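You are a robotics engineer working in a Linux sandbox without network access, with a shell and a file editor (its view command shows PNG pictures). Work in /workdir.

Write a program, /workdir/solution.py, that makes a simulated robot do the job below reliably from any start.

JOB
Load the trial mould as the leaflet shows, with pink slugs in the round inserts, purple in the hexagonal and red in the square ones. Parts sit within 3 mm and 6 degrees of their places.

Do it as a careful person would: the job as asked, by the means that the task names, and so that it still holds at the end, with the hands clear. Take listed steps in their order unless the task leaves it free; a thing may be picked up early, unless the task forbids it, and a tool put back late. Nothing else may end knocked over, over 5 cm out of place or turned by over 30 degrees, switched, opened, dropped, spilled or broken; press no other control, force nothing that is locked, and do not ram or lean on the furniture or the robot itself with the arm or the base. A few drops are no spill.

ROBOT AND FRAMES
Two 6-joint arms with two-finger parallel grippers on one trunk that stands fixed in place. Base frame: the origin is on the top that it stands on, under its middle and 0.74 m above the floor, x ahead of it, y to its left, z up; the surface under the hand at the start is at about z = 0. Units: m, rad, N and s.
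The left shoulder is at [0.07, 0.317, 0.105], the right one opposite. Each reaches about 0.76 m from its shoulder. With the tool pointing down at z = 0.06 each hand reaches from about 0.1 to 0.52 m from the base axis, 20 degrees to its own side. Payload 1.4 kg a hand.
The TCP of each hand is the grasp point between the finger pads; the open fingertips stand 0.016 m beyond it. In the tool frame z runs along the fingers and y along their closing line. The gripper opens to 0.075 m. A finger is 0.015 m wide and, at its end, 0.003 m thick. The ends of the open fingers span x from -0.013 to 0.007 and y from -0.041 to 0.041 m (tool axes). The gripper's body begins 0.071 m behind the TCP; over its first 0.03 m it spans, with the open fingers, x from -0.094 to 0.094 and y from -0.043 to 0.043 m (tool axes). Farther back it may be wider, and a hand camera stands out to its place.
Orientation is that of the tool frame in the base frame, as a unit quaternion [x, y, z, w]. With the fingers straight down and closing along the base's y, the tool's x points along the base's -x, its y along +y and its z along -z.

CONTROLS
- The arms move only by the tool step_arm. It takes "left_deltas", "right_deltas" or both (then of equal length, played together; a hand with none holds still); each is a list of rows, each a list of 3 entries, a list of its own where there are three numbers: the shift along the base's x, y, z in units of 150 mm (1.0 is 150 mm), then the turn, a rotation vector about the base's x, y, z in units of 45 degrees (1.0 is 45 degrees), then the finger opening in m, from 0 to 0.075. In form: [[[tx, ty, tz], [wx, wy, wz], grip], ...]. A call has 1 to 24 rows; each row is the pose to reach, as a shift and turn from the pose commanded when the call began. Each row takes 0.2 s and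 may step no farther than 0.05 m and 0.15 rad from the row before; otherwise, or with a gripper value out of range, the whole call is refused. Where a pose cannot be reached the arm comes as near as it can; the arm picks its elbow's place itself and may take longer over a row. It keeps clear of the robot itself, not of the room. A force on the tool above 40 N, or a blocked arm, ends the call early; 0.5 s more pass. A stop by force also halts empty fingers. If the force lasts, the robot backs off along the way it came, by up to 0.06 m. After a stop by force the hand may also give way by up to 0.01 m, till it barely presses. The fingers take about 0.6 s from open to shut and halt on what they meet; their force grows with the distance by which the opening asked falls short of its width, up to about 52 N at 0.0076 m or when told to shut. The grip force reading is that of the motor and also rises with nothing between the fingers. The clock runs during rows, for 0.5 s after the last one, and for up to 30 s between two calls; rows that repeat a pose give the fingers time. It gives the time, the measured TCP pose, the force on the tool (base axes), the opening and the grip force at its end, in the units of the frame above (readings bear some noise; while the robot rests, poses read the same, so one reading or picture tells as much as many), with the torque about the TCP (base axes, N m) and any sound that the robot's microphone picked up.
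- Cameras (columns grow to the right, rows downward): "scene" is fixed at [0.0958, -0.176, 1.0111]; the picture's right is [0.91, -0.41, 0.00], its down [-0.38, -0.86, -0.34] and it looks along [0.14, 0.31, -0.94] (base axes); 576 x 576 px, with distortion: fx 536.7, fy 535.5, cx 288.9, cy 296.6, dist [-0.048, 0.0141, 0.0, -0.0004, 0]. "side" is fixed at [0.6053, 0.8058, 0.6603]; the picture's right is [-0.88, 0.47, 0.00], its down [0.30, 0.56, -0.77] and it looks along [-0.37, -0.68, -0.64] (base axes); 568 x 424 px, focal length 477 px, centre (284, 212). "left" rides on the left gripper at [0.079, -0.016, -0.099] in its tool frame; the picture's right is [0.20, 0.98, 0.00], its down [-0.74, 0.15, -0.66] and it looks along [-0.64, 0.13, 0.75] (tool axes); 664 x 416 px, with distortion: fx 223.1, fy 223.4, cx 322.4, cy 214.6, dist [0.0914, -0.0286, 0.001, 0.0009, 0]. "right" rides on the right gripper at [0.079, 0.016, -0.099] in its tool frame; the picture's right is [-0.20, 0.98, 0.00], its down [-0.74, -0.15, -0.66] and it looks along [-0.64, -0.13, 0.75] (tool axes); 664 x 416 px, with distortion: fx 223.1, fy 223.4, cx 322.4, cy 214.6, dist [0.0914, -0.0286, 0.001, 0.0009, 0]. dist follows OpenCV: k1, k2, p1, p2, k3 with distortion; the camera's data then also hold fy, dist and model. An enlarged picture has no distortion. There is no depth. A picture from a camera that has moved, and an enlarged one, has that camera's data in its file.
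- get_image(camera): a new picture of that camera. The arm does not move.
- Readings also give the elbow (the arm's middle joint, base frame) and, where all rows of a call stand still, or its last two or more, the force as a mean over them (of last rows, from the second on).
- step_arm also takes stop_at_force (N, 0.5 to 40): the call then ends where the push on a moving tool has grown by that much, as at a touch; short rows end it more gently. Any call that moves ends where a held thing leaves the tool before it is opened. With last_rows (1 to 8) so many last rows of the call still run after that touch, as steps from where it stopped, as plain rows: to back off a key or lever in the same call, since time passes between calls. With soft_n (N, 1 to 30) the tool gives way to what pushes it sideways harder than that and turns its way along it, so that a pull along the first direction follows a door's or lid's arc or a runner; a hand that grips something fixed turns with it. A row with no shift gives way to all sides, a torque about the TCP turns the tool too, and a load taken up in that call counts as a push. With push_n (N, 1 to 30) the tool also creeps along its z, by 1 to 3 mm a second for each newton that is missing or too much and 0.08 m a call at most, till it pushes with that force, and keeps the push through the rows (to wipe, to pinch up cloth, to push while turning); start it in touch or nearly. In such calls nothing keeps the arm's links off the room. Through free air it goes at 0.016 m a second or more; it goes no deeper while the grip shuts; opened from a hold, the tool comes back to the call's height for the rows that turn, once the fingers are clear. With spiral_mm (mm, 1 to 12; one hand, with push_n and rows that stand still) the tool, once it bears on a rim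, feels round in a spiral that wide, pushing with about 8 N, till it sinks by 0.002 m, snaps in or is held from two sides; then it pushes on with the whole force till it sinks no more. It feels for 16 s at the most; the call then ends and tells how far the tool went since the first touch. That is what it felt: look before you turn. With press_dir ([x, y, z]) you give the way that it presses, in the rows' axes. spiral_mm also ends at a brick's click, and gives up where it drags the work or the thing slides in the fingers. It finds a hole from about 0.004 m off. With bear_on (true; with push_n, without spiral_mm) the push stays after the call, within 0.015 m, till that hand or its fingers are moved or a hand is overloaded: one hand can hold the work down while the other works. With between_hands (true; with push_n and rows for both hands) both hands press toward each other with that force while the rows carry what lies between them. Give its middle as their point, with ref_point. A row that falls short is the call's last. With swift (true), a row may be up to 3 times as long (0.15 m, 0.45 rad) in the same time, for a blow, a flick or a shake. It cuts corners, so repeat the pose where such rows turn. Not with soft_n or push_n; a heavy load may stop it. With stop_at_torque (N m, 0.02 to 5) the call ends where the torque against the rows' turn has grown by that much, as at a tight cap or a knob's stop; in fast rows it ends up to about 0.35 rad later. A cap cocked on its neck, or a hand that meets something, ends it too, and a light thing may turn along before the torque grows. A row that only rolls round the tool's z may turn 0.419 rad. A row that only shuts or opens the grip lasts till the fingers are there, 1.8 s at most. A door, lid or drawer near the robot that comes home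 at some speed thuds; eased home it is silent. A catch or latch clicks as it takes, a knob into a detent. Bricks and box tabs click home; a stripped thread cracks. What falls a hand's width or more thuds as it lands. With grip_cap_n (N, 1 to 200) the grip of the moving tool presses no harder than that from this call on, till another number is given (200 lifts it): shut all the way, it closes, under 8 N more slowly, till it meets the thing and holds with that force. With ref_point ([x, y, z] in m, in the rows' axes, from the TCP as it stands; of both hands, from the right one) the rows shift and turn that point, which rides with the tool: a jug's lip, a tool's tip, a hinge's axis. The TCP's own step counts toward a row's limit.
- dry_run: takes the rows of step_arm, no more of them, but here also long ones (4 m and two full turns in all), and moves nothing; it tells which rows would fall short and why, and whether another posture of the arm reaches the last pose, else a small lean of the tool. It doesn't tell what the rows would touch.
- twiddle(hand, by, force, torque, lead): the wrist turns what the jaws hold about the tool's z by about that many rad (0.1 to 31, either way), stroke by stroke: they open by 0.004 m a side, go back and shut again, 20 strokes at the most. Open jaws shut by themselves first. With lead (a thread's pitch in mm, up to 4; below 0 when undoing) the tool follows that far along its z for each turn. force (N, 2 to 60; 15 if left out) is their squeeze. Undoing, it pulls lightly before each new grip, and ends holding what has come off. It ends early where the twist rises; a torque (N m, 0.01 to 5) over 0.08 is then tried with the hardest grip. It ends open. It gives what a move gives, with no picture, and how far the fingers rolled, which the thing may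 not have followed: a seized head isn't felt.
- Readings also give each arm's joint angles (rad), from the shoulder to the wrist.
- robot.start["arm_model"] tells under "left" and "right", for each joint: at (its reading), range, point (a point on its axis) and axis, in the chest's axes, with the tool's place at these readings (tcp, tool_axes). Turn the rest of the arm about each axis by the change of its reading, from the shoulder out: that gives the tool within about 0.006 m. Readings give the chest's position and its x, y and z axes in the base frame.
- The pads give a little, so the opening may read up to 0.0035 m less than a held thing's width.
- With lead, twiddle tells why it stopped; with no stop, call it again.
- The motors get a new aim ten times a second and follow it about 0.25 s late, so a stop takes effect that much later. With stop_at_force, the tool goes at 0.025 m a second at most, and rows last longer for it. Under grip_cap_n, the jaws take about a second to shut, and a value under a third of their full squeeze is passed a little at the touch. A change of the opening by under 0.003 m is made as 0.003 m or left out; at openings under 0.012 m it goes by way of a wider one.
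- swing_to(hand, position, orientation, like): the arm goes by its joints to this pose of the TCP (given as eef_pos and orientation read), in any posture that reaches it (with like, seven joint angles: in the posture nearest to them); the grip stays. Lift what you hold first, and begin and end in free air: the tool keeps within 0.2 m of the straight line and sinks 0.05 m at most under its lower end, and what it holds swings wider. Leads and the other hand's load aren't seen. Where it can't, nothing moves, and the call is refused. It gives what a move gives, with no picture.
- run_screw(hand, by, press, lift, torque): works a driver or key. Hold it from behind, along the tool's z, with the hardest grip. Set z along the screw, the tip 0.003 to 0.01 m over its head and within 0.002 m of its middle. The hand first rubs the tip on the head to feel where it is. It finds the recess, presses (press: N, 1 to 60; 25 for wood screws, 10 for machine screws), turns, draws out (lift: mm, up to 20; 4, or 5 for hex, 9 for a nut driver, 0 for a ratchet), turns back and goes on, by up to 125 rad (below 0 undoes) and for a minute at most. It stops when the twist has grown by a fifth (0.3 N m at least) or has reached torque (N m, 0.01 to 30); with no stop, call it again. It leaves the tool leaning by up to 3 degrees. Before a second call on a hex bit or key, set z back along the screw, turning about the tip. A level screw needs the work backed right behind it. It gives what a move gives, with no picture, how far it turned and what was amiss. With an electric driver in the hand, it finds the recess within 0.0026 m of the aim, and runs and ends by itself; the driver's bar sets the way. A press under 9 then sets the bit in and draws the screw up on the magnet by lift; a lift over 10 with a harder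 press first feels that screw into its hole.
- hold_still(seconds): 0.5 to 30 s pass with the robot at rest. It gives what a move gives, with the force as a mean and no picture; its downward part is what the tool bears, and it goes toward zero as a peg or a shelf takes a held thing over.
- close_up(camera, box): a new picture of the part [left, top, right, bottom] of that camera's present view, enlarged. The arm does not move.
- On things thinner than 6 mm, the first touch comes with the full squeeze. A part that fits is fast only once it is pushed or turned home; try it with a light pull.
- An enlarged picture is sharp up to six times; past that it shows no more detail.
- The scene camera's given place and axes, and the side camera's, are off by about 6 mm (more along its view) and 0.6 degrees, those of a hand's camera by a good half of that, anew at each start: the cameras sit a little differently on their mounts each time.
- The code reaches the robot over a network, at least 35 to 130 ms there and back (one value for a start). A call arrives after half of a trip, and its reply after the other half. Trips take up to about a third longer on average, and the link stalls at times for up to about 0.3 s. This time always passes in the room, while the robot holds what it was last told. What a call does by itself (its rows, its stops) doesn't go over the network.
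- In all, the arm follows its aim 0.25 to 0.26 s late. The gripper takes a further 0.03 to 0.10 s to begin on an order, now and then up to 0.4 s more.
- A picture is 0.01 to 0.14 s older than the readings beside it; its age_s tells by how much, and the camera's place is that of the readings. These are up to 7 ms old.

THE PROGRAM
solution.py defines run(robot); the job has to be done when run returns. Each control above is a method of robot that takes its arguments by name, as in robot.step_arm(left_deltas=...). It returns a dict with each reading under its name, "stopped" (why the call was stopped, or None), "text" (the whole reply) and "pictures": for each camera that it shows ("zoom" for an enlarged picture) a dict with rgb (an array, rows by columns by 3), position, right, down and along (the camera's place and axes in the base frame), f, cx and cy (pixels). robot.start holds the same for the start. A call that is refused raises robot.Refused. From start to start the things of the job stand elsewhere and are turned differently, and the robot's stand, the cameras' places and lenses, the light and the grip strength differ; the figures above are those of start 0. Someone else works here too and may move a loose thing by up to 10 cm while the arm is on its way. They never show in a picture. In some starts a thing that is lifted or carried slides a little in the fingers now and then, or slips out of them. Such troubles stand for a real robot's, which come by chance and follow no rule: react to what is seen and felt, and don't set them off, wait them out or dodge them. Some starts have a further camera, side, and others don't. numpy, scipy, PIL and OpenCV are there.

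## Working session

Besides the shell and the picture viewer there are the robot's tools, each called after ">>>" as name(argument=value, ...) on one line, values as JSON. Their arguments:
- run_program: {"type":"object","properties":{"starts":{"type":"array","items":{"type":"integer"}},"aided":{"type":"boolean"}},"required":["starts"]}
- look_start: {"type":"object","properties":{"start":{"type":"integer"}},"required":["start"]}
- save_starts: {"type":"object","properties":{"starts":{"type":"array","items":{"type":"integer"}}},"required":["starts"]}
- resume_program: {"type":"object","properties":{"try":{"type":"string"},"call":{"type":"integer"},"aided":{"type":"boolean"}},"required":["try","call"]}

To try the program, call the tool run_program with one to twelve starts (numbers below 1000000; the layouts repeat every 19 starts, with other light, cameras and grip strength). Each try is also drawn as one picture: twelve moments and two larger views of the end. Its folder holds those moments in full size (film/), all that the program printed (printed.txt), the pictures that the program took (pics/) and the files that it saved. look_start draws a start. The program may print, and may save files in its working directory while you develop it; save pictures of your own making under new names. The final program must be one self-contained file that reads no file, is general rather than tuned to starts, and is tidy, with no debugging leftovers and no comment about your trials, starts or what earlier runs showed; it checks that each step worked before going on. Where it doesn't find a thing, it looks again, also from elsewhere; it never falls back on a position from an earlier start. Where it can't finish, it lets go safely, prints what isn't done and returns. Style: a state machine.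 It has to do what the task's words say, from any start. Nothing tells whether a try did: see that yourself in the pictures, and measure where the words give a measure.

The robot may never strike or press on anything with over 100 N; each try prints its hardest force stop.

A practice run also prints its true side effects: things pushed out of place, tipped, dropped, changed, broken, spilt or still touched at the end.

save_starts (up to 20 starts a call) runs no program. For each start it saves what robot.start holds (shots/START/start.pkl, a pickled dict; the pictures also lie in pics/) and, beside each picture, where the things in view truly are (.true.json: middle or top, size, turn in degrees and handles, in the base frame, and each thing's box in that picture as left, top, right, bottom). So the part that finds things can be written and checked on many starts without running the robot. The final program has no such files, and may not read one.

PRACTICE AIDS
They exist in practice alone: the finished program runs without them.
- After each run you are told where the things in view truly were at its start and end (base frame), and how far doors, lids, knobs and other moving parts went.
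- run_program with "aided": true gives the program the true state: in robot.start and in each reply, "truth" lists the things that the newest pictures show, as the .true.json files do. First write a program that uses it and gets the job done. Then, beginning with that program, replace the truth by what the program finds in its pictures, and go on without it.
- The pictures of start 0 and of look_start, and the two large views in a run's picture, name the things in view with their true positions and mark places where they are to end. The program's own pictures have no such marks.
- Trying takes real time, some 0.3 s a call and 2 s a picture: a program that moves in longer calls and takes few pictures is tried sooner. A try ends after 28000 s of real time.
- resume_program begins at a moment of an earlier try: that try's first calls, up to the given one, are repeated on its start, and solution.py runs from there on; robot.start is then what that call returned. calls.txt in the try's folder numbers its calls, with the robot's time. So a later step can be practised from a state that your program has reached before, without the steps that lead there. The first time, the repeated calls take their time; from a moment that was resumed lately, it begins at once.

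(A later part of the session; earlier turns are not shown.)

>>> run_program(starts=[100,101,102,103,104,110], aided=true)

```text
start 100: the program ran to its end; ended at 679 s after 577 calls; force stops 1, the hardest at 45 N; side effects: tm pin1 is still touched; picture: runs/012_start100/film.png
truly, at the start (base frame, m): mould base middle [0.217, -0.353, 0.014], turned -107.0 degrees; round insert middle [0.199, -0.19, 0.014], turned -103.0 degrees; silicone slug middle [0.137, -0.665, 0.015], turned -111.0 degrees; hexagonal insert middle [0.191, -0.051, 0.014], turned -46.0 degrees; round insert middle [0.267, -0.055, 0.014], turned -85.0 degrees; silicone slug middle [0.203, -0.633, 0.015], turned -111.0 degrees; silicone slug middle [0.176, -0.564, 0.015], turned -111.0 degrees; square insert middle [0.282, -0.133, 0.014], turned -79.0 degrees; silicone slug middle [0.184, -0.683, 0.015], turned -111.0 degrees; square insert middle [0.109, -0.163, 0.014], turned -82.0 degrees; silicone slug middle [0.156, -0.615, 0.015], turned -111.0 degrees; guide pin middle [0.453, -0.171, 0.041], turned -106.0 degrees; hexagonal insert middle [0.278, -0.19, 0.014], turned -83.0 degrees; guide pin middle [0.439, -0.217, 0.041], turned -106.0 degrees; guide pin middle [0.425, -0.263, 0.041], turned -106.0 degrees; guide pin middle [0.412, -0.309, 0.041], turned -106.0 degrees
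truly, at the end (base frame, m): mould base middle [0.217, -0.353, 0.014], turned -107.0 degrees; round insert middle [0.204, -0.297, 0.028], turned -177.0 degrees; silicone slug middle [0.257, -0.313, 0.041], turned -37.0 degrees; hexagonal insert middle [0.244, -0.361, 0.028], turned -107.0 degrees; round insert middle [0.258, -0.313, 0.028], turned -146.0 degrees; silicone slug middle [0.243, -0.361, 0.041], turned -38.0 degrees; silicone slug middle [0.189, -0.345, 0.041], turned -97.0 degrees; square insert middle [0.229, -0.409, 0.028], turned -107.0 degrees; silicone slug middle [0.228, -0.408, 0.041], turned -70.0 degrees; square insert middle [0.175, -0.392, 0.028], turned 163.0 degrees; silicone slug middle [0.176, -0.392, 0.041], turned -98.0 degrees; guide pin middle [0.289, -0.285, 0.041], turned -121.0 degrees; hexagonal insert middle [0.19, -0.344, 0.028], turned -167.0 degrees; guide pin middle [0.262, -0.299, 0.159], turned -111.0 degrees; guide pin middle [0.425, -0.263, 0.041], turned -106.0 degrees; guide pin middle [0.412, -0.309, 0.041], turned -106.0 degrees
73 -290 31.0|90.3)
531  recognise guide pin q0.22 s0.43 c0.57 at(115 -343 10.4|90.0)
534  recognise guide pin q0.31 s0.85 c0.21 at(693 -390 23.3|90.2)
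535  recognise guide pin q0.25 s0.71 c0.84 at(396 -484 30.5|90.2)
536  recognise guide pin q0.19 s0.25 c0.85 at(437 -579 13.2|90.1)
537  recognise guide pin q0.15 s0.47 c0.85 at(414 -506 23.1|89.9)
538  recognise guide pin q0.23 s0.87 c0.26 at(624 -462 15.5|90.3)
541  recognise guide pin q0.17 s0.49 c0.38 at(443 -590 25.8|90.1)
542  recognise guide pin q0.16 s0.90 c0.69 at(605 -49 -0.2|90.4)
543  recognise guide pin q0.17 s0.71 c0.81 at(444 -507 28.1|90.0)
544  recognise guide pin q0.32 s0.74 c0.45 at(714 -410 17.9|90.0)
545  recognise guide pin q0.30 s0.88 c0.34 at(703 -91 15.7|89.1)
548  recognise guide pin q0.36 s0.73 c0.37 at(709 -448 18.7|89.8)
551  recognise guide pin q0.16 s0.79 c0.79 at(608 -42 1.6|90.1)
552  recognise guide pin q0.13 s0.78 c0.48 at(641 -43 -3.5|90.0)
553  recognise guide pin q0.20 s0.77 c0.10 at(501 301 1.8|89.7)
556  recognise guide pin q0.23 s0.91 c0.79 at(250 -270 45.2|90.0)
557  recognise guide pin q0.61 s0.61 c0.80 at(422 -215 10.8|0.6)
559 CHOOSE  t=724
560 PICK guide pin t=725
562  sight guide pin q0.84 s0.51 c0.84 at(440 -215 14.7|1.1) d(0.2 -0.4 1.3|0.5 0.1)
565  grip guide pin 0.0172
566 CARRY guide pin t=732
567  hold guide pin q0.82 s0.57 c0.00 at(440 -215 81.7|1.4) d(1.1 -0.5 -1.5|0.8 -0.3)
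569 SEAT guide pin t=734
571  hold guide pin q0.83 s0.47 c0.00 at(292 -283 87.3|0.5) d(-0.2 0.1 0.3|0.1 -0.3)
571  sight mould q0.67 s0.53 c0.75 at(220 -352 -1.0|0.5) d(-0.5 0.1 -1.0|0.5 -0.2)
571  miss 16.594
SEAT: the arm stopped: stopped in row 4 (right hand): the force on the tool passed its limit at 45 N (the readings are from after the stop); the commanded pose is now the measured one
572 RECOVER guide pin t=737
573 CARRY guide pin t=738
574  hold guide pin q0.36 s0.54 c0.00 at(292 -285 90.2|2.3) d(0.2 -1.6 4.5|3.4 0.0)
CARRY: the guide pin cannot be made out in the fingers
574 RECOVER guide pin t=739
574 CARRY guide pin t=739
575  hold guide pin q0.38 s0.54 c0.00 at(292 -285 90.5|2.1) d(-0.0 -1.4 4.8|3.2 -0.0)
CARRY: the guide pin cannot be made out in the fingers
575 RECOVER guide pin t=740
575 CARRY guide pin t=740
576  hold guide pin q0.38 s0.55 c0.00 at(291 -284 91.6|2.4) d(-0.9 -1.2 5.8|3.5 -0.0)
CARRY: the guide pin cannot be made out in the fingers
576 GIVE_UP guide pin t=740
576 FINISH guide pin t=740
Not done: 4 x guide pin
Not done: 1 x lid
Not done: 1 x thermometer

start 101: the program ran to its end; ended at 508 s after 458 calls; force stops 1, the hardest at 40 N; side effects: tm purple1 is still touched; picture: runs/012_start101/film.png
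truly, at the start (base frame, m): mould base middle [0.23, -0.365, 0.014], turned -91.0 degrees; round insert middle [0.197, -0.141, 0.014], turned -100.0 degrees; silicone slug middle [0.167, -0.644, 0.015], turned -115.0 degrees; hexagonal insert middle [0.067, -0.105, 0.014], turned -103.0 degrees; round insert middle [0.263, -0.056, 0.014], turned -104.0 degrees; silicone slug middle [0.235, -0.616, 0.015], turned -115.0 degrees; silicone slug middle [0.212, -0.546, 0.015], turned -115.0 degrees; square insert middle [0.305, -0.129, 0.014], turned -52.0 degrees; silicone slug middle [0.212, -0.665, 0.015], turned -115.0 degrees; square insert middle [0.123, -0.098, 0.014], turned -124.0 degrees; silicone slug middle [0.189, -0.595, 0.015], turned -115.0 degrees; guide pin middle [0.442, -0.009, 0.041], turned -101.0 degrees; hexagonal insert middle [0.401, -0.32, 0.014], turned -61.0 degrees; guide pin middle [0.433, -0.056, 0.041], turned -101.0 degrees; guide pin middle [0.424, -0.103, 0.041], turned -101.0 degrees; guide pin middle [0.415, -0.15, 0.041], turned -101.0 degrees
truly, at the end (base frame, m): mould base middle [0.23, -0.365, 0.014], turned -91.0 degrees; round insert middle [0.202, -0.315, 0.028], turned 168.0 degrees; silicone slug middle [0.258, -0.315, 0.041], turned -46.0 degrees; hexagonal insert middle [0.202, -0.365, 0.028], turned -151.0 degrees; round insert middle [0.258, -0.316, 0.028], turned -165.0 degrees; silicone slug middle [0.259, -0.366, 0.043], turned -74.0 degrees; silicone slug middle [0.27, -0.304, 0.147], turned -54.0 degrees; square insert middle [0.256, -0.416, 0.028], turned -91.0 degrees; silicone slug middle [0.255, -0.416, 0.041], turned -130.0 degrees; square insert middle [0.2, -0.415, 0.028], turned 179.0 degrees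; silicone slug middle [0.2, -0.415, 0.041], turned -86.0 degrees; guide pin middle [0.442, -0.009, 0.041], turned -101.0 degrees; hexagonal insert middle [0.258, -0.366, 0.028], turned -31.0 degrees; guide pin middle [0.433, -0.056, 0.041], turned -101.0 degrees; guide pin middle [0.424, -0.103, 0.041], turned -101.0 degrees; guide pin middle [0.415, -0.15, 0.041], turned -101.0 degrees
01 CHOOSE  t=440
402 PICK red slug t=441
404  sight red slug q0.88 s0.80 c0.91 at(178 -593 5.0|0.3) d(1.1 0.2 0.5|0.1 -0.5)
406  sight red slug q0.89 s0.80 c0.92 at(178 -593 4.9|0.3) d(0.1 0.3 -0.2|0.1 0.1)
409  grip red slug 0.0168
410 CARRY red slug t=449
411  hold red slug q0.88 s0.47 c0.00 at(179 -594 87.5|2.0) d(2.3 -1.3 0.3|1.7 -0.1)
413 SEAT red slug t=451
415  hold red slug q0.89 s0.47 c0.00 at(189 -411 86.7|0.4) d(0.1 -0.1 -0.1|0.1 -0.1)
415  sight mould q0.61 s0.73 c0.74 at(217 -363 -0.2|0.4) d(-0.7 -0.1 -0.2|0.4 0.1)
415  miss 12.1571
419  hold red slug q0.88 s0.47 c0.00 at(188 -412 46.0|0.6) d(-0.2 0.3 0.4|0.3 -0.1)
419  sight mould q0.60 s0.67 c0.73 at(217 -363 0.1|0.3) d(-0.3 -0.4 0.3|0.3 -0.3)
419  miss 1.2041
421  left 1.1741 [0.5 0.6 1.3] 0.8742
423 CHECK red slug t=461
424  sight red slug q0.86 s0.51 c0.91 at(187 -412 30.7|0.6) d(-1.1 0.5 0.7|0.4 0.2)
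424 CHOOSE  t=461
425 PICK purple slug t=462
427  sight purple slug q0.87 s0.79 c0.88 at(200 -544 4.4|0.2) d(-1.0 1.2 2.9|0.2 0.2)
429  sight purple slug q0.89 s0.80 c0.89 at(200 -544 4.6|0.2) d(-0.4 -0.2 0.2|0.1 -0.1)
431  grip purple slug 0.0168
432 CARRY purple slug t=468
433  hold purple slug q0.88 s0.47 c0.00 at(202 -545 84.0|0.2) d(0.1 -1.1 -0.7|0.1 -0.2)
435 SEAT purple slug t=471
437  hold purple slug q0.87 s0.48 c0.00 at(244 -362 87.3|0.3) d(0.0 0.0 -0.1|0.1 -0.2)
437  sight mould q0.64 s0.81 c0.77 at(218 -363 -0.0|0.2) d(0.9 -0.4 -0.0|0.2 0.1)
437  miss 12.3137
442  hold purple slug q0.87 s0.47 c0.00 at(239 -361 48.6|0.8) d(0.0 -0.0 0.2|0.4 -0.1)
442  sight mould q0.64 s0.78 c0.77 at(218 -364 -1.0|0.3) d(0.2 -0.7 -1.0|0.1 -0.1)
442  miss 7.6445
447  hold purple slug q0.80 s0.47 c0.00 at(241 -362 48.4|2.6) d(0.3 0.2 3.2|4.0 -0.0)
447  sight mould q0.64 s0.78 c0.78 at(219 -364 -1.4|0.1) d(1.1 0.0 -0.4|0.2 0.1)
447  miss 7.7926
452  hold purple slug q0.66 s0.49 c0.00 at(241 -363 50.5|3.7) d(-2.6 0.7 4.4|2.6 0.0)
452  sight mould q0.64 s0.78 c0.77 at(220 -365 -1.5|0.1) d(0.4 -0.6 -0.1|0.1 -0.2)
452  miss 7.4418
SEAT: the arm stopped: stopped in row 1 (right hand): the force on the tool passed its limit at 40 N (the readings are from after the stop); the commanded pose is now the measured one
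454 RECOVER purple slug t=495
455 CARRY purple slug t=497
456  hold purple slug q0.84 s0.45 c0.00 at(246 -364 80.4|3.3) d(3.0 -1.0 -1.6|4.5 -0.0)
456 GIVE_UP purple slug t=497
456 FINISH purple slug t=497
Not done: 2 x purple slug
Not done: 4 x guide pin
Not done: 1 x lid
Not done: 1 x thermometer

start 102: the program ran to its end; ended at 599 s after 593 calls; force stops 0; side effects: none; picture: runs/012_start102/film.png
truly, at the start (base frame, m): mould base middle [0.281, -0.307, 0.014], turned -83.0 degrees; round insert middle [0.163, -0.257, 0.014], turned -80.0 degrees; silicone slug middle [0.191, -0.585, 0.015], turned -107.0 degrees; hexagonal insert middle [0.13, -0.049, 0.014], turned -47.0 degrees; round insert middle [0.453, 0.01, 0.014], turned -104.0 degrees; silicone slug middle [0.254, -0.548, 0.015], turned -107.0 degrees; silicone slug middle [0.222, -0.482, 0.015], turned -107.0 degrees; square insert middle [0.365, -0.069, 0.014], turned -50.0 degrees; silicone slug middle [0.239, -0.599, 0.015], turned -107.0 degrees; square insert middle [0.195, -0.075, 0.014], turned -117.0 degrees; silicone slug middle [0.206, -0.533, 0.015], turned -107.0 degrees; guide pin middle [0.467, -0.096, 0.041], turned -93.0 degrees; hexagonal insert middle [0.269, -0.12, 0.014], turned -119.0 degrees; guide pin middle [0.464, -0.144, 0.041], turned -93.0 degrees; guide pin middle [0.462, -0.192, 0.041], turned -93.0 degrees; guide pin middle [0.459, -0.24, 0.041], turned -93.0 degrees
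truly, at the end (base frame, m): mould base middle [0.281, -0.307, 0.014], turned -83.0 degrees; round insert middle [0.247, -0.26, 0.028], turned -37.0 degrees; silicone slug middle [0.302, -0.255, 0.041], turned -39.0 degrees; hexagonal insert middle [0.253, -0.31, 0.028], turned -143.0 degrees; round insert middle [0.303, -0.254, 0.028], turned -130.0 degrees; silicone slug middle [0.308, -0.304, 0.041], turned -70.0 degrees; silicone slug middle [0.254, -0.309, 0.041], turned -69.0 degrees; square insert middle [0.259, -0.359, 0.028], turned 7.0 degrees; silicone slug middle [0.258, -0.359, 0.041], turned -84.0 degrees; square insert middle [0.314, -0.353, 0.028], turned -173.0 degrees; silicone slug middle [0.314, -0.352, 0.041], turned -52.0 degrees; guide pin middle [0.32, -0.216, 0.041], turned -103.0 degrees; hexagonal insert middle [0.309, -0.304, 0.028], turned -144.0 degrees; guide pin middle [0.241, -0.398, 0.041], turned -143.0 degrees; guide pin middle [0.341, -0.386, 0.041], turned -119.0 degrees; guide pin middle [0.221, -0.227, 0.041], turned -111.0 degrees
t guide pin q0.86 s0.71 c0.74 at(466 -240 15.4|1.1) d(1.7 -0.4 1.5|0.2 -0.1)
536  grip guide pin 0.0174
537 CARRY guide pin t=582
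538  hold guide pin q0.80 s0.57 c0.00 at(467 -240 81.8|1.5) d(1.6 0.4 0.1|0.7 -0.4)
540 SEAT guide pin t=585
542  hold guide pin q0.79 s0.44 c0.00 at(230 -226 86.2|0.5) d(-0.4 0.1 0.4|0.1 -0.5)
542  sight mould q0.72 s0.75 c0.58 at(289 -305 -0.3|0.3) d(-0.0 1.7 -0.3|0.3 0.4)
542  miss 16.0146
545  hold guide pin q0.83 s0.44 c0.00 at(227 -228 34.0|0.3) d(0.2 -0.1 -0.1|0.1 -0.1)
545  sight mould q0.71 s0.61 c0.51 at(289 -306 -0.6|0.4) d(0.0 -0.3 -0.3|0.2 -0.2)
545  miss 1.8946
548  left 2.8352 [-1.9 -1.1  1.3] 0.7134
550 CHECK guide pin t=596
551  sight guide pin q0.87 s0.72 c0.61 at(227 -226 14.6|0.8) d(-1.3 0.9 2.7|1.1 -0.2)
CHECK: the guide pin is not in its place
551 RECOVER guide pin t=597
551 SURVEY  t=597
554  recognise guide pin q0.24 s0.83 c0.47 at(207 -234 36.3|89.9)
557  recognise guide pin q0.30 s0.27 c0.47 at(221 -216 10.2|90.0)
560  recognise guide pin q0.26 s0.58 c0.92 at(477 -486 26.1|90.0)
561  recognise guide pin q0.33 s0.47 c1.00 at(453 -547 20.9|90.1)
564  recognise guide pin q0.02 s0.19 c0.84 at(482 -506 14.3|90.0)
565  recognise guide pin q0.18 s0.59 c0.73 at(456 -456 17.2|89.8)
566  recognise guide pin q0.11 s0.43 c0.43 at(479 -521 23.6|89.8)
567  recognise guide pin q0.18 s0.68 c0.85 at(430 -521 32.1|90.1)
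570  recognise guide pin q0.24 s0.40 c0.80 at(473 -460 21.4|90.0)
571  recognise guide pin q0.00 s0.00 c0.99 at(474 -565 15.7|89.9)
574  recognise guide pin q0.27 s0.78 c0.91 at(451 -506 22.1|89.9)
575  recognise guide pin q0.57 s0.06 c0.16 at(476 -569 15.1|89.9)
576  recognise guide pin q0.26 s0.42 c0.79 at(463 -474 30.5|90.2)
579  recognise guide pin q0.19 s0.85 c0.93 at(110 278 18.3|90.3)
580  recognise guide pin q0.19 s0.44 c0.11 at(343 -202 22.1|90.0)
583  recognise guide pin q0.24 s0.83 c0.63 at(207 -227 39.9|89.9)
584  recognise guide pin q0.13 s0.87 c0.06 at(-66 236 -0.8|89.8)
585  recognise guide pin q0.35 s0.87 c0.53 at(-81 47 -5.0|90.5)
586  recognise guide pin q0.13 s0.88 c0.02 at(-82 257 5.5|90.1)
587  recognise guide pin q0.17 s0.88 c0.89 at(-50 126 7.4|89.1)
588  recognise guide pin q0.19 s0.81 c0.20 at(-38 208 -9.3|89.6)
591  recognise guide pin q0.23 s0.82 c0.57 at(262 -214 34.9|89.8)
592  recognise guide pin q0.27 s0.81 c0.82 at(460 -452 21.4|89.8)
592 CHOOSE  t=649
592 GIVE_UP guide pin t=649
592 FINISH guide pin t=649
Not done: 1 x guide pin
Not done: 1 x lid
Not done: 1 x thermometer

start 103: the program ran to its end; ended at 298 s after 279 calls; force stops 0; side effects: none; picture: runs/012_start103/film.png
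truly, at the start (base frame, m): mould base middle [0.238, 0.362, 0.014], turned -93.0 degrees; round insert middle [0.259, 0.567, 0.014], turned -78.0 degrees; silicone slug middle [0.12, 0.041, 0.015], turned -83.0 degrees; hexagonal insert middle [0.075, 0.637, 0.014], turned -42.0 degrees; round insert middle [0.289, 0.689, 0.014], turned -79.0 degrees; silicone slug middle [0.163, 0.1, 0.015], turned -83.0 degrees; silicone slug middle [0.107, 0.148, 0.015], turned -83.0 degrees; square insert middle [0.148, 0.499, 0.014], turned -87.0 degrees; silicone slug middle [0.17, 0.047, 0.015], turned -83.0 degrees; square insert middle [0.072, 0.495, 0.014], turned -122.0 degrees; silicone slug middle [0.113, 0.094, 0.015], turned -83.0 degrees; guide pin middle [0.448, 0.631, 0.041], turned -101.0 degrees; hexagonal insert middle [0.295, 0.512, 0.014], turned -102.0 degrees; guide pin middle [0.439, 0.584, 0.041], turned -101.0 degrees; guide pin middle [0.43, 0.537, 0.041], turned -101.0 degrees; guide pin middle [0.421, 0.49, 0.041], turned -101.0 degrees
truly, at the end (base frame, m): mould base middle [0.238, 0.362, 0.014], turned -93.0 degrees; round insert middle [0.213, 0.413, 0.028], turned -99.0 degrees; silicone slug middle [0.12, 0.041, 0.015], turned -83.0 degrees; hexagonal insert middle [0.266, 0.36, 0.028], turned -153.0 degrees; round insert middle [0.268, 0.41, 0.028], turned 84.0 degrees; silicone slug middle [0.163, 0.1, 0.015], turned -83.0 degrees; silicone slug middle [0.107, 0.148, 0.015], turned -83.0 degrees; square insert middle [0.263, 0.31, 0.028], turned 177.0 degrees; silicone slug middle [0.17, 0.047, 0.015], turned -83.0 degrees; square insert middle [0.072, 0.495, 0.014], turned -122.0 degrees; silicone slug middle [0.113, 0.094, 0.015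], turned -83.0 degrees; guide pin middle [0.448, 0.631, 0.041], turned -101.0 degrees; hexagonal insert middle [0.21, 0.364, 0.028], turned -153.0 degrees; guide pin middle [0.439, 0.584, 0.041], turned -101.0 degrees; guide pin middle [0.43, 0.537, 0.041], turned -101.0 degrees; guide pin middle [0.421, 0.49, 0.041], turned -101.0 degrees
=232
194  sight hexagonal insert q0.82 s0.86 c0.74 at(304 511 0.5|0.6) d(4.1 2.3 -0.2|0.3 0.1)
196  sight hexagonal insert q0.81 s0.85 c0.69 at(306 510 0.7|0.7) d(1.6 -1.0 0.2|0.1 -0.3)
199  grip hexagonal insert 0.0297
200 CARRY hexagonal insert t=241
201  hold hexagonal insert q0.81 s0.66 c0.00 at(306 509 84.2|0.6) d(0.2 -0.3 0.5|0.2 -0.2)
203 SEAT hexagonal insert t=244
205  hold hexagonal insert q0.82 s0.66 c0.00 at(219 363 84.7|0.3) d(0.1 0.0 -0.1|0.0 0.2)
205  sight mould q0.74 s0.67 c0.85 at(247 359 -0.2|0.4) d(-0.6 -0.6 -0.2|0.4 -0.1)
205  miss 15.7843
209  hold hexagonal insert q0.87 s0.66 c0.00 at(218 360 31.7|0.4) d(-0.1 0.0 0.1|0.2 0.0)
209  sight mould q0.77 s0.67 c0.80 at(247 360 -0.3|0.5) d(-0.0 1.0 -0.0|0.1 0.4)
209  miss 1.8433
212  left 1.5538 [0.4 0.1 0.9] 0.7249
214 CHECK hexagonal insert t=255
215  sight hexagonal insert q0.76 s0.62 c1.00 at(217 361 14.5|1.1) d(-1.1 0.0 0.7|0.9 -0.1)
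215 CHOOSE  t=256
216 PICK square insert t=256
218  sight square insert q0.91 s0.87 c0.69 at(157 499 2.1|0.7) d(2.9 5.0 0.7|0.5 0.4)
220  sight square insert q0.87 s0.85 c0.64 at(157 499 2.0|0.9) d(0.8 0.1 -0.1|0.1 -0.3)
223  grip square insert 0.0278
224 CARRY square insert t=265
225  hold square insert q0.94 s0.64 c0.00 at(159 502 83.1|1.0) d(0.4 1.2 0.3|0.1 -0.1)
227 SEAT square insert t=270
229  hold square insert q0.90 s0.64 c0.00 at(273 308 85.5|0.2) d(-0.0 0.0 -0.0|0.0 0.0)
229  sight mould q0.72 s0.82 c0.88 at(245 358 0.4|0.5) d(-1.9 -2.7 0.4|0.5 -0.3)
229  miss 16.0284
232  hold square insert q0.89 s0.64 c0.00 at(270 307 34.8|0.5) d(-0.1 -0.1 0.0|0.2 -0.1)
232  sight mould q0.74 s0.81 c0.84 at(246 357 -0.1|0.3) d(1.0 -0.2 -0.5|0.3 -0.1)
232  miss 1.551
234  left 1.0078 [-0.1  0.   0. ] 0.726
236 CHECK square insert t=279
237  sight square insert q0.84 s0.61 c0.71 at(271 306 14.1|0.5) d(-0.1 0.2 0.2|0.4 0.2)
237 CHOOSE  t=279
237 SURVEY  t=279
240  recognise square insert q0.91 s0.92 c0.30 at(79 490 1.0|0.4)
255  recognise square insert q0.87 s0.85 c0.29 at(80 494 1.9|0.8)
258  recognise square insert q0.90 s0.88 c0.29 at(79 492 1.5|0.5)
258 CHOOSE  t=302
258 SURVEY  t=302
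275  recognise square insert q0.89 s0.87 c0.29 at(79 493 1.5|0.5)
278  recognise square insert q0.91 s0.91 c0.29 at(78 491 1.4|0.4)
278 CHOOSE  t=323
278 GIVE_UP square insert t=323
278 FINISH square insert t=323
Not done: 1 x square insert
Not done: 2 x pink slug
Not done: 2 x purple slug
Not done: 2 x red slug
Not done: 4 x guide pin
Not done: 1 x lid
Not done: 1 x thermometer

start 104: the program ran to its end; ended at 522 s after 496 calls; force stops 0; side effects: tm pin2 is still touched; picture: runs/012_start104/film.png
truly, at the start (base frame, m): mould base middle [0.222, -0.339, 0.014], turned -103.0 degrees; round insert middle [0.195, -0.184, 0.014], turned -113.0 degrees; silicone slug middle [0.166, -0.654, 0.015], turned -77.0 degrees; hexagonal insert middle [0.151, -0.045, 0.014], turned -90.0 degrees; round insert middle [0.334, -0.012, 0.014], turned -64.0 degrees; silicone slug middle [0.202, -0.59, 0.015], turned -77.0 degrees; silicone slug middle [0.141, -0.548, 0.015], turned -77.0 degrees; square insert middle [0.339, -0.212, 0.014], turned -99.0 degrees; silicone slug middle [0.215, -0.642, 0.015], turned -77.0 degrees; square insert middle [0.32, -0.118, 0.014], turned -96.0 degrees; silicone slug middle [0.154, -0.601, 0.015], turned -77.0 degrees; guide pin middle [0.458, -0.095, 0.041], turned -96.0 degrees; hexagonal insert middle [0.28, -0.191, 0.014], turned -87.0 degrees; guide pin middle [0.453, -0.142, 0.041], turned -96.0 degrees; guide pin middle [0.447, -0.19, 0.041], turned -96.0 degrees; guide pin middle [0.442, -0.238, 0.041], turned -96.0 degrees
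truly, at the end (base frame, m): mould base middle [0.222, -0.339, 0.014], turned -103.0 degrees; round insert middle [0.206, -0.284, 0.028], turned -172.0 degrees; silicone slug middle [0.26, -0.296, 0.041], turned 3.0 degrees; hexagonal insert middle [0.249, -0.346, 0.028], turned -163.0 degrees; round insert middle [0.26, -0.297, 0.028], turned -33.0 degrees; silicone slug middle [0.248, -0.346, 0.041], turned -30.0 degrees; silicone slug middle [0.194, -0.333, 0.041], turned -43.0 degrees; square insert middle [0.184, -0.381, 0.028], turned -103.0 degrees; silicone slug middle [0.237, -0.394, 0.041], turned -44.0 degrees; square insert middle [0.238, -0.394, 0.028], turned -103.0 degrees; silicone slug middle [0.183, -0.382, 0.041], turned -58.0 degrees; guide pin middle [0.289, -0.266, 0.041], turned -99.0 degrees; hexagonal insert middle [0.194, -0.333, 0.028], turned -163.0 degrees; guide pin middle [0.252, -0.434, 0.041], turned -125.0 degrees; guide pin middle [0.253, -0.301, 0.158], turned -113.0 degrees; guide pin middle [0.442, -0.238, 0.041], turned -96.0 degrees
)
458  recognise guide pin q0.19 s0.82 c0.45 at(65 284 4.0|89.5)
459  recognise guide pin q0.18 s0.84 c0.63 at(31 324 16.5|90.0)
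462  recognise guide pin q0.30 s0.85 c0.74 at(-18 57 -6.1|89.4)
463  recognise guide pin q0.28 s0.85 c0.82 at(-30 135 -9.8|89.9)
466  recognise guide pin q0.28 s0.82 c0.48 at(9 90 17.8|90.3)
467  recognise guide pin q0.33 s0.85 c0.80 at(-12 13 14.5|89.8)
468  recognise guide pin q0.31 s0.88 c0.03 at(-73 108 -9.2|90.2)
469  recognise guide pin q0.36 s0.87 c0.85 at(-43 19 9.2|90.2)
469 CHOOSE  t=540
470 PICK guide pin t=541
472  sight guide pin q0.86 s0.71 c0.81 at(459 -189 16.8|1.4) d(2.7 0.5 2.9|0.5 -0.1)
474  sight guide pin q0.86 s0.71 c0.77 at(459 -190 17.2|1.5) d(0.2 -0.8 0.4|0.2 -0.7)
476  grip guide pin 0.0175
477 CARRY guide pin t=549
478  hold guide pin q0.79 s0.59 c0.00 at(459 -190 84.9|2.1) d(1.0 0.3 -0.8|0.9 0.1)
480 SEAT guide pin t=553
482  hold guide pin q0.80 s0.47 c0.00 at(263 -435 87.0|0.1) d(-0.1 0.2 0.1|0.3 -0.1)
482  sight mould q0.65 s0.19 c0.76 at(232 -340 -0.3|0.7) d(-0.0 0.3 -0.3|0.7 -0.2)
482  miss 16.1804
487  hold guide pin q0.30 s0.51 c0.00 at(276 -446 34.3|8.1) d(-2.7 -1.1 0.9|5.3 0.4)
SEAT: the guide pin cannot be made out in the fingers
487 RECOVER guide pin t=562
488 CARRY guide pin t=564
489  hold guide pin q0.30 s0.58 c0.00 at(226 -412 80.7|6.8) d(1.5 -1.6 3.6|2.0 -0.1)
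CARRY: the guide pin cannot be made out in the fingers
489 RECOVER guide pin t=564
490 CARRY guide pin t=565
491  hold guide pin q0.30 s0.60 c0.00 at(226 -411 91.4|7.8) d(0.6 -1.3 3.7|1.1 -0.1)
CARRY: the guide pin cannot be made out in the fingers
491 RECOVER guide pin t=566
491 CARRY guide pin t=566
492  hold guide pin q0.32 s0.60 c0.00 at(227 -413 91.2|5.3) d(2.0 -3.1 3.4|2.9 -0.0)
CARRY: the guide pin cannot be made out in the fingers
492 RECOVER guide pin t=566
492 CARRY guide pin t=566
493  hold guide pin q0.31 s0.59 c0.00 at(226 -412 91.3|6.5) d(1.3 -2.2 3.6|1.8 -0.1)
CARRY: the guide pin cannot be made out in the fingers
493 RECOVER guide pin t=567
493 CARRY guide pin t=567
494  hold guide pin q0.31 s0.59 c0.00 at(227 -412 91.3|6.2) d(1.5 -2.4 3.5|2.1 -0.1)
CARRY: the guide pin cannot be made out in the fingers
494 RECOVER guide pin t=568
494 CARRY guide pin t=568
495  hold guide pin q0.32 s0.60 c0.00 at(226 -412 91.2|6.6) d(1.3 -2.3 3.4|1.8 -0.1)
CARRY: the guide pin cannot be made out in the fingers
495 GIVE_UP guide pin t=569
495 FINISH guide pin t=569
Not done: 3 x guide pin
Not done: 1 x lid
Not done: 1 x thermometer

start 110: the program ran to its end; ended at 293 s after 268 calls; force stops 0; side effects: none; picture: runs/012_start110/film.png
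truly, at the start (base frame, m): mould base middle [0.281, 0.412, 0.014], turned -78.0 degrees; round insert middle [0.154, 0.511, 0.014], turned -89.0 degrees; silicone slug middle [0.156, 0.122, 0.015], turned -88.0 degrees; hexagonal insert middle [0.335, 0.711, 0.014], turned -64.0 degrees; round insert middle [0.308, 0.65, 0.014], turned -116.0 degrees; silicone slug middle [0.205, 0.178, 0.015], turned -88.0 degrees; silicone slug middle [0.153, 0.23, 0.015], turned -88.0 degrees; square insert middle [0.371, 0.655, 0.014], turned -93.0 degrees; silicone slug middle [0.206, 0.124, 0.015], turned -88.0 degrees; square insert middle [0.176, 0.61, 0.014], turned -100.0 degrees; silicone slug middle [0.155, 0.176, 0.015], turned -88.0 degrees; guide pin middle [0.486, 0.709, 0.041], turned -103.0 degrees; hexagonal insert middle [0.313, 0.562, 0.014], turned -91.0 degrees; guide pin middle [0.475, 0.662, 0.041], turned -103.0 degrees; guide pin middle [0.463, 0.615, 0.041], turned -103.0 degrees; guide pin middle [0.452, 0.568, 0.041], turned -103.0 degrees
truly, at the end (base frame, m): mould base middle [0.281, 0.412, 0.014], turned -78.0 degrees; round insert middle [0.172, 0.566, 0.016], turned -19.0 degrees; silicone slug middle [0.156, 0.122, 0.015], turned -88.0 degrees; hexagonal insert middle [0.309, 0.418, 0.028], turned -138.0 degrees; round insert middle [0.244, 0.455, 0.028], turned 148.0 degrees; silicone slug middle [0.205, 0.178, 0.015], turned -88.0 degrees; silicone slug middle [0.153, 0.23, 0.015], turned -88.0 degrees; square insert middle [0.319, 0.369, 0.028], turned -79.0 degrees; silicone slug middle [0.206, 0.124, 0.015], turned -88.0 degrees; square insert middle [0.264, 0.358, 0.028], turned -168.0 degrees; silicone slug middle [0.155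, 0.176, 0.015], turned -88.0 degrees; guide pin middle [0.486, 0.709, 0.041], turned -103.0 degrees; hexagonal insert middle [0.254, 0.406, 0.028], turned -139.0 degrees; guide pin middle [0.475, 0.662, 0.041], turned -103.0 degrees; guide pin middle [0.463, 0.615, 0.041], turned -103.0 degrees; guide pin middle [0.452, 0.568, 0.041], turned -103.0 degrees
uide pin q0.31 s0.74 c0.68 at(417 188 28.7|90.1)
189  recognise square insert q0.91 s0.90 c0.44 at(154 610 -0.6|0.5)
192  recognise guide pin q0.24 s0.90 c0.06 at(289 490 43.1|89.2)
195  recognise guide pin q0.32 s0.87 c0.80 at(-32 -26 1.4|90.6)
196  recognise guide pin q0.28 s0.81 c0.29 at(15 -102 10.3|89.5)
199  recognise guide pin q0.25 s0.24 c0.81 at(442 98 15.4|90.1)
200  recognise guide pin q0.20 s0.44 c0.76 at(446 138 16.5|90.0)
203  recognise guide pin q0.22 s0.61 c0.99 at(454 135 28.7|89.8)
204  recognise guide pin q0.00 s0.00 c1.00 at(469 102 14.0|89.9)
205  recognise guide pin q0.83 s0.46 c0.72 at(457 601 10.2|0.2)
213 CHOOSE  t=260
214 PICK square insert t=260
216  sight square insert q0.93 s0.84 c0.71 at(155 616 3.4|0.9) d(1.5 5.2 4.0|0.9 0.1)
218  sight square insert q0.82 s0.85 c0.64 at(155 615 3.9|0.9) d(-0.2 -0.9 0.5|0.1 -0.1)
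222  grip square insert 0.0279
223 CARRY square insert t=268
224  hold square insert q0.95 s0.62 c0.00 at(154 617 82.3|1.6) d(-0.6 1.8 -1.9|1.0 -0.0)
226 SEAT square insert t=272
228  hold square insert q0.91 s0.62 c0.00 at(257 350 89.6|0.1) d(0.0 0.0 -0.0|0.0 0.0)
228  sight mould q0.76 s0.69 c0.79 at(274 405 -0.8|0.3) d(-0.5 0.1 -0.8|0.3 0.5)
228  miss 17.2389
231  hold square insert q0.88 s0.62 c0.00 at(257 350 32.9|0.3) d(-0.1 -0.0 0.1|0.0 0.1)
231  sight mould q0.80 s0.68 c0.72 at(273 405 -0.8|0.3) d(-0.5 -0.2 -0.0|0.1 -0.2)
231  miss 0.8521
233  left 0.5091 [ 1.1 -1.3  3.2] 1.7269
235 CHECK square insert t=282
236  sight square insert q0.89 s0.62 c0.79 at(256 351 14.4|0.1) d(0.2 0.6 1.1|0.2 0.3)
236 CHOOSE  t=283
237 PICK round insert t=283
239  sight round insert q0.84 s0.87 c0.69 at(148 507 2.2|0.4) d(1.3 4.7 1.8|0.5 -0.1)
241  sight round insert q0.87 s0.87 c0.62 at(148 507 2.8|0.6) d(-0.3 -0.3 0.6|0.3 0.8)
243  grip round insert 0.0316
PICK: the round insert has left the fingers
244 RECOVER round insert t=290
244 SURVEY  t=290
247  recognise round insert q0.40 s0.76 c0.94 at(164 555 30.9|179.2)
260  recognise round insert q0.30 s0.91 c0.87 at(172 575 17.8|89.7)
263  recognise round insert q0.60 s0.49 c0.94 at(167 562 30.9|179.4)
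266  recognise round insert q0.41 s0.87 c0.91 at(165 558 31.7|179.6)
267  recognise round insert q0.38 s0.87 c0.91 at(166 559 30.6|179.6)
267 CHOOSE  t=313
267 GIVE_UP round insert t=313
267 FINISH round insert t=313
Not done: 1 x round insert
Not done: 2 x pink slug
Not done: 2 x purple slug
Not done: 2 x red slug
Not done: 4 x guide pin
Not done: 1 x lid
Not done: 1 x thermometer
```

```bash
cd /workdir; ls dev dev/src; wc -l dev/src/*; cat dev/src/a_geom.py dev/src/c_shapes.py
```

```text
dev:
bias.py
build.py
core.py
ed.py
ev011.pkl
exp1.py
exp2.py
fing.pkl
kin.pkl
l1.py
lg.py
lib0.py
mont.py
rect.py
replay.py
shim.py
show.py
src
sv.py
t1.py
t2.py
t3.py
truth.py
tune.py
v0.py
viz.py

dev/src:
a_geom.py
c_shapes.py
d_parts.py
e_view.py
f_kin.py
g_hand.py
h_bench.py
i_plan.py
j_loader.py
  112 dev/src/a_geom.py
  121 dev/src/c_shapes.py
  100 dev/src/d_parts.py
  203 dev/src/e_view.py
  109 dev/src/f_kin.py
   82 dev/src/g_hand.py
  186 dev/src/h_bench.py
  129 dev/src/i_plan.py
  316 dev/src/j_loader.py
 1358 total
"""Load the trial mould: inserts, slugs, guide pins, lid and thermometer, in the leaflet's order.

One arm does the job, guided by its hand camera.  Every part is a small edge model that is fitted
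to the pictures.  Views of the mould calibrate the arm; each held part is then measured in the
fingers, steered over its hole, lowered by touch, let go and checked by sight.
"""
from copy import copy
from dataclasses import dataclass, field
from enum import Enum, auto
from functools import cached_property

import cv2
import numpy as np
from scipy.optimize import least_squares
from scipy.spatial import ConvexHull
from scipy.spatial.transform import Rotation

MM = 0.001
DEG = np.pi / 180
UP = np.array([0.0, 0.0, 1.0])
DOWN = np.diag([-1.0, 1.0, -1.0])


# ---------------------------------------------------------------------------- poses

def turn(vector):
    """Rotation matrices from rotation vectors."""
    vector = np.asarray(vector, float)
    return Rotation.from_rotvec(vector.reshape(-1, 3)).as_matrix().reshape(vector.shape[:-1] + (3, 3))


def about(axis, angle):
    """Rotation matrices about the x (0), y (1) or z (2) axis."""
    return turn(np.multiply.outer(angle, np.eye(3)[axis]))


def rotvec(matrix):
    return Rotation.from_matrix(matrix[..., :3, :3]).as_rotvec()


def pose(position=(0, 0, 0), rotation=np.eye(3)):
    """Homogeneous transforms; both arguments may be stacks."""
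    position = np.asarray(position, float)
    result = np.zeros(np.broadcast_shapes(position.shape[:-1], rotation.shape[:-2]) + (4, 4))
    result[..., :3, :3], result[..., :3, 3], result[..., 3, 3] = rotation, position, 1
    return result


def flat_pose(x, y, z=0.0, yaw=0.0):
    return pose((x, y, z), about(2, yaw))


def inverse(transform):
    return np.linalg.inv(transform)


def apply(transform, points):
    points = np.asarray(points, float)
    if transform.ndim == 2:
        return points @ transform[:3, :3].T + transform[:3, 3]
    return points @ np.swapaxes(transform[..., :3, :3], -1, -2) + transform[..., None, :3, 3]


def shifted(transform, shift):
    return pose(shift) @ transform


def raised(transform, height):
    return shifted(transform, np.multiply.outer(height, UP))


def nudged(transform, step, pivot):
    """The transform after a small shift and turn about a pivot, all in its own axes."""
    rotation = turn(step[..., 3:])
    return transform @ pose(step[..., :3] + pivot - rotation @ pivot, rotation)


def step_between(start, end, pivot):
    """The step with which nudged() leads from one transform to the other."""
    change = inverse(start) @ end
    return np.concatenate([change[..., :3, :3] @ pivot + change[..., :3, 3] - pivot, rotvec(change)], -1)


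def yaw_of(transform):
    return np.arctan2(transform[..., 1, 0], transform[..., 0, 0])


def lean_of(transform):
    return np.arccos(np.clip(transform[2, 2], -1, 1))


def levelled(transform, z):
    return flat_pose(transform[0, 3], transform[1, 3], z, yaw_of(transform))


def wrap(angle, period=2 * np.pi):
    return (angle + period / 2) % period - period / 2


def unit(vector):
    return vector / np.maximum(np.linalg.norm(vector, axis=-1, keepdims=True), 1e-12)


def length(vector):
    return np.linalg.norm(vector, axis=-1)


def gap(first, second):
    """Horizontal distance between two poses."""
    return float(length(first[:2, 3] - second[:2, 3]))


# ---------------------------------------------------------------------------- edge models

ROUND = 48
CONVEX, CONCAVE, SMOOTH = range(3)


def hull(points):
    """Face planes of the convex hull of some points."""
    return np.unique(ConvexHull(points).equations.round(7), axis=0)


class Loft:
    """A surface through a series of anticlockwise rings of points; a solid one runs from bottom to top."""

    def __init__(self, rings, solid=True, creased=True):
        self.rings, self.solid, self.creased = np.array(rings, float), solid, creased
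        self.round = self.rings.shape[1] == ROUND
        following = np.roll(self.rings, -1, 1)
        self.normals = unit(np.cross(following[1:] - self.rings[:-1], self.rings[1:] - following[:-1]))
        self.walls = [k for k in range(len(self.rings) - 1)
                      if solid and self.rings[k + 1, 0, 2] - self.rings[k, 0, 2] > 2 * MM]

    def edges(self, spacing):
        """Rows of point, tangent, the two faces' normals, kind of edge and the length it stands for."""
        rings, normals, rows = self.rings, self.normals, []

        def add(start, end, first, second, kind):
            count = max(1, round(length(end - start) / spacing))
            for share in (np.arange(count) + 0.5) / count:
                rows.append([*(start + share * (end - start)), *unit(end - start), *first, *second,
                             kind, length(end - start) / count])

        for j in range(rings.shape[1]):
            for k in range(1, len(rings) - 1):
                start, end, below, above = rings[k, j - 1], rings[k, j], normals[k - 1, j - 1], normals[k, j - 1]
                bend = np.cross(below, above) @ unit(end - start)
                add(start, end, below, above, CONCAVE if bend > 0 else CONVEX if self.creased and bend < -0.45 else SMOOTH)
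            for k in self.walls:
                add(rings[k, j], rings[k + 1, j], normals[k, j - 1], normals[k, j],
                    CONVEX if self.creased and not self.round else SMOOTH)
        return np.array(rows)

    def blocks(self):
        """The convex pieces that hide what lies behind them."""
        return [hull(self.rings[k:k + 2, ::3 if self.round else 1].reshape(-1, 3)) for k in self.walls]


def lathe(sides, profile, at=(0, 0), longer=0.0, solid=True):
    """A round or polygonal loft; the profile lists (half width, z) in mm."""
    angles = (np.arange(sides) + 0.5) * 2 * np.pi / sides
    x, y = np.array([np.cos(angles), np.sin(angles)]) / (1 if sides == ROUND else np.cos(np.pi / sides))
    return Loft([np.column_stack([half * x + longer * np.sign(x) + at[0], half * y + at[1], np.full(sides, z)]) * MM
                 for half, z in profile], solid)


def bar(sides, half, low, high, chamfers=(0, 0), longer=0.0):
    """A prism or cylinder, with chamfers at its lower and upper rim."""
    lower, upper = chamfers
    profile = [(0, low), (half - lower, low), (half, low + lower), (half, high - upper), (half - upper, high), (0, high)]
    return lathe(sides, list(dict.fromkeys(profile)), longer=longer)


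def hole(sides, half, chamfer, z, at=(0, 0)):
    """The chamfered mouth of a hole in a face at height z."""
    profile = [(half + chamfer + 1, z), (half + chamfer, z), (half, z - chamfer), (half, z - chamfer - 1)]
    return lathe(sides, profile, at, solid=False)


class Shape:
    """A rigid thing made of lofts.  It looks the same after a turn of 1 / symmetry about its z axis."""

    def __init__(self, lofts, symmetry=1, spacing=2 * MM):
        self.lofts, self.symmetry = lofts, symmetry
        self.edges = np.vstack([loft.edges(spacing) for loft in lofts])
        self.blocks = [block for loft in lofts for block in loft.blocks()]
        self.pieces = [loft.rings[k:k + 2].reshape(-1, 3) for loft in lofts for k in loft.walls]
        self.points = np.vstack([loft.rings.reshape(-1, 3) for loft in lofts if loft.solid])
        self.height, self.radius = self.points[:, 2].max(), length(self.points[:, :2]).max()
        self.middle = np.array([0, 0, self.height / 2])

    def joined(self, parts):
        """This shape together with others, given as pairs of shape and pose."""
        whole = copy(self)
        for shape, where in parts:
            edges = shape.edges.copy()
            edges[:, :12] = (edges[:, :12].reshape(-1, 3) @ where[:3, :3].T).reshape(-1, 12)
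            edges[:, :3] += where[:3, 3]
            whole.edges, whole.blocks = np.vstack([whole.edges, edges]), whole.blocks + placed(shape.blocks, where)
        return whole

    def edges_facing(self, eye):
        """Points, tangents and weights of the edges that are turned towards an eye."""
        edges = self.edges
        sight = unit(eye - edges[:, :3])
        first, second = (sight * edges[:, 6:9]).sum(1) > 0, (sight * edges[:, 9:12]).sum(1) > 0
        outline = (first != second) & (edges[:, 12] != CONCAVE)
        crease = first & second & (edges[:, 12] != SMOOTH)
        sharp = (edges[:, 6:9] * edges[:, 9:12]).sum(1) < 0.3
        weight = np.where(outline, 1.0, np.where(sharp, 0.7, 0.3)) * edges[:, 13]
        keep = outline | crease
        return edges[keep, :3], edges[keep, 3:6], weight[keep]


def hidden(points, eye, blocks, margin):
    """Which points lie behind one of the convex blocks, each grown by the margin."""
    result = np.zeros(len(points), bool)
    for planes in blocks:
        start = points @ planes[:, :3].T + planes[:, 3] - margin
        end = planes[:, :3] @ eye + planes[:, 3] - margin
        with np.errstate(divide="ignore", invalid="ignore"):
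            crossing = start / (start - end)
        enter = np.where(start > 0, np.where(end > 0, np.inf, crossing), 0).max(1)
        leave = np.where((start <= 0) & (end > 0), crossing, 1).min(1)
        result |= enter < leave
    return result


def placed(blocks, transform):
    return [planes @ inverse(transform) for planes in blocks]
```

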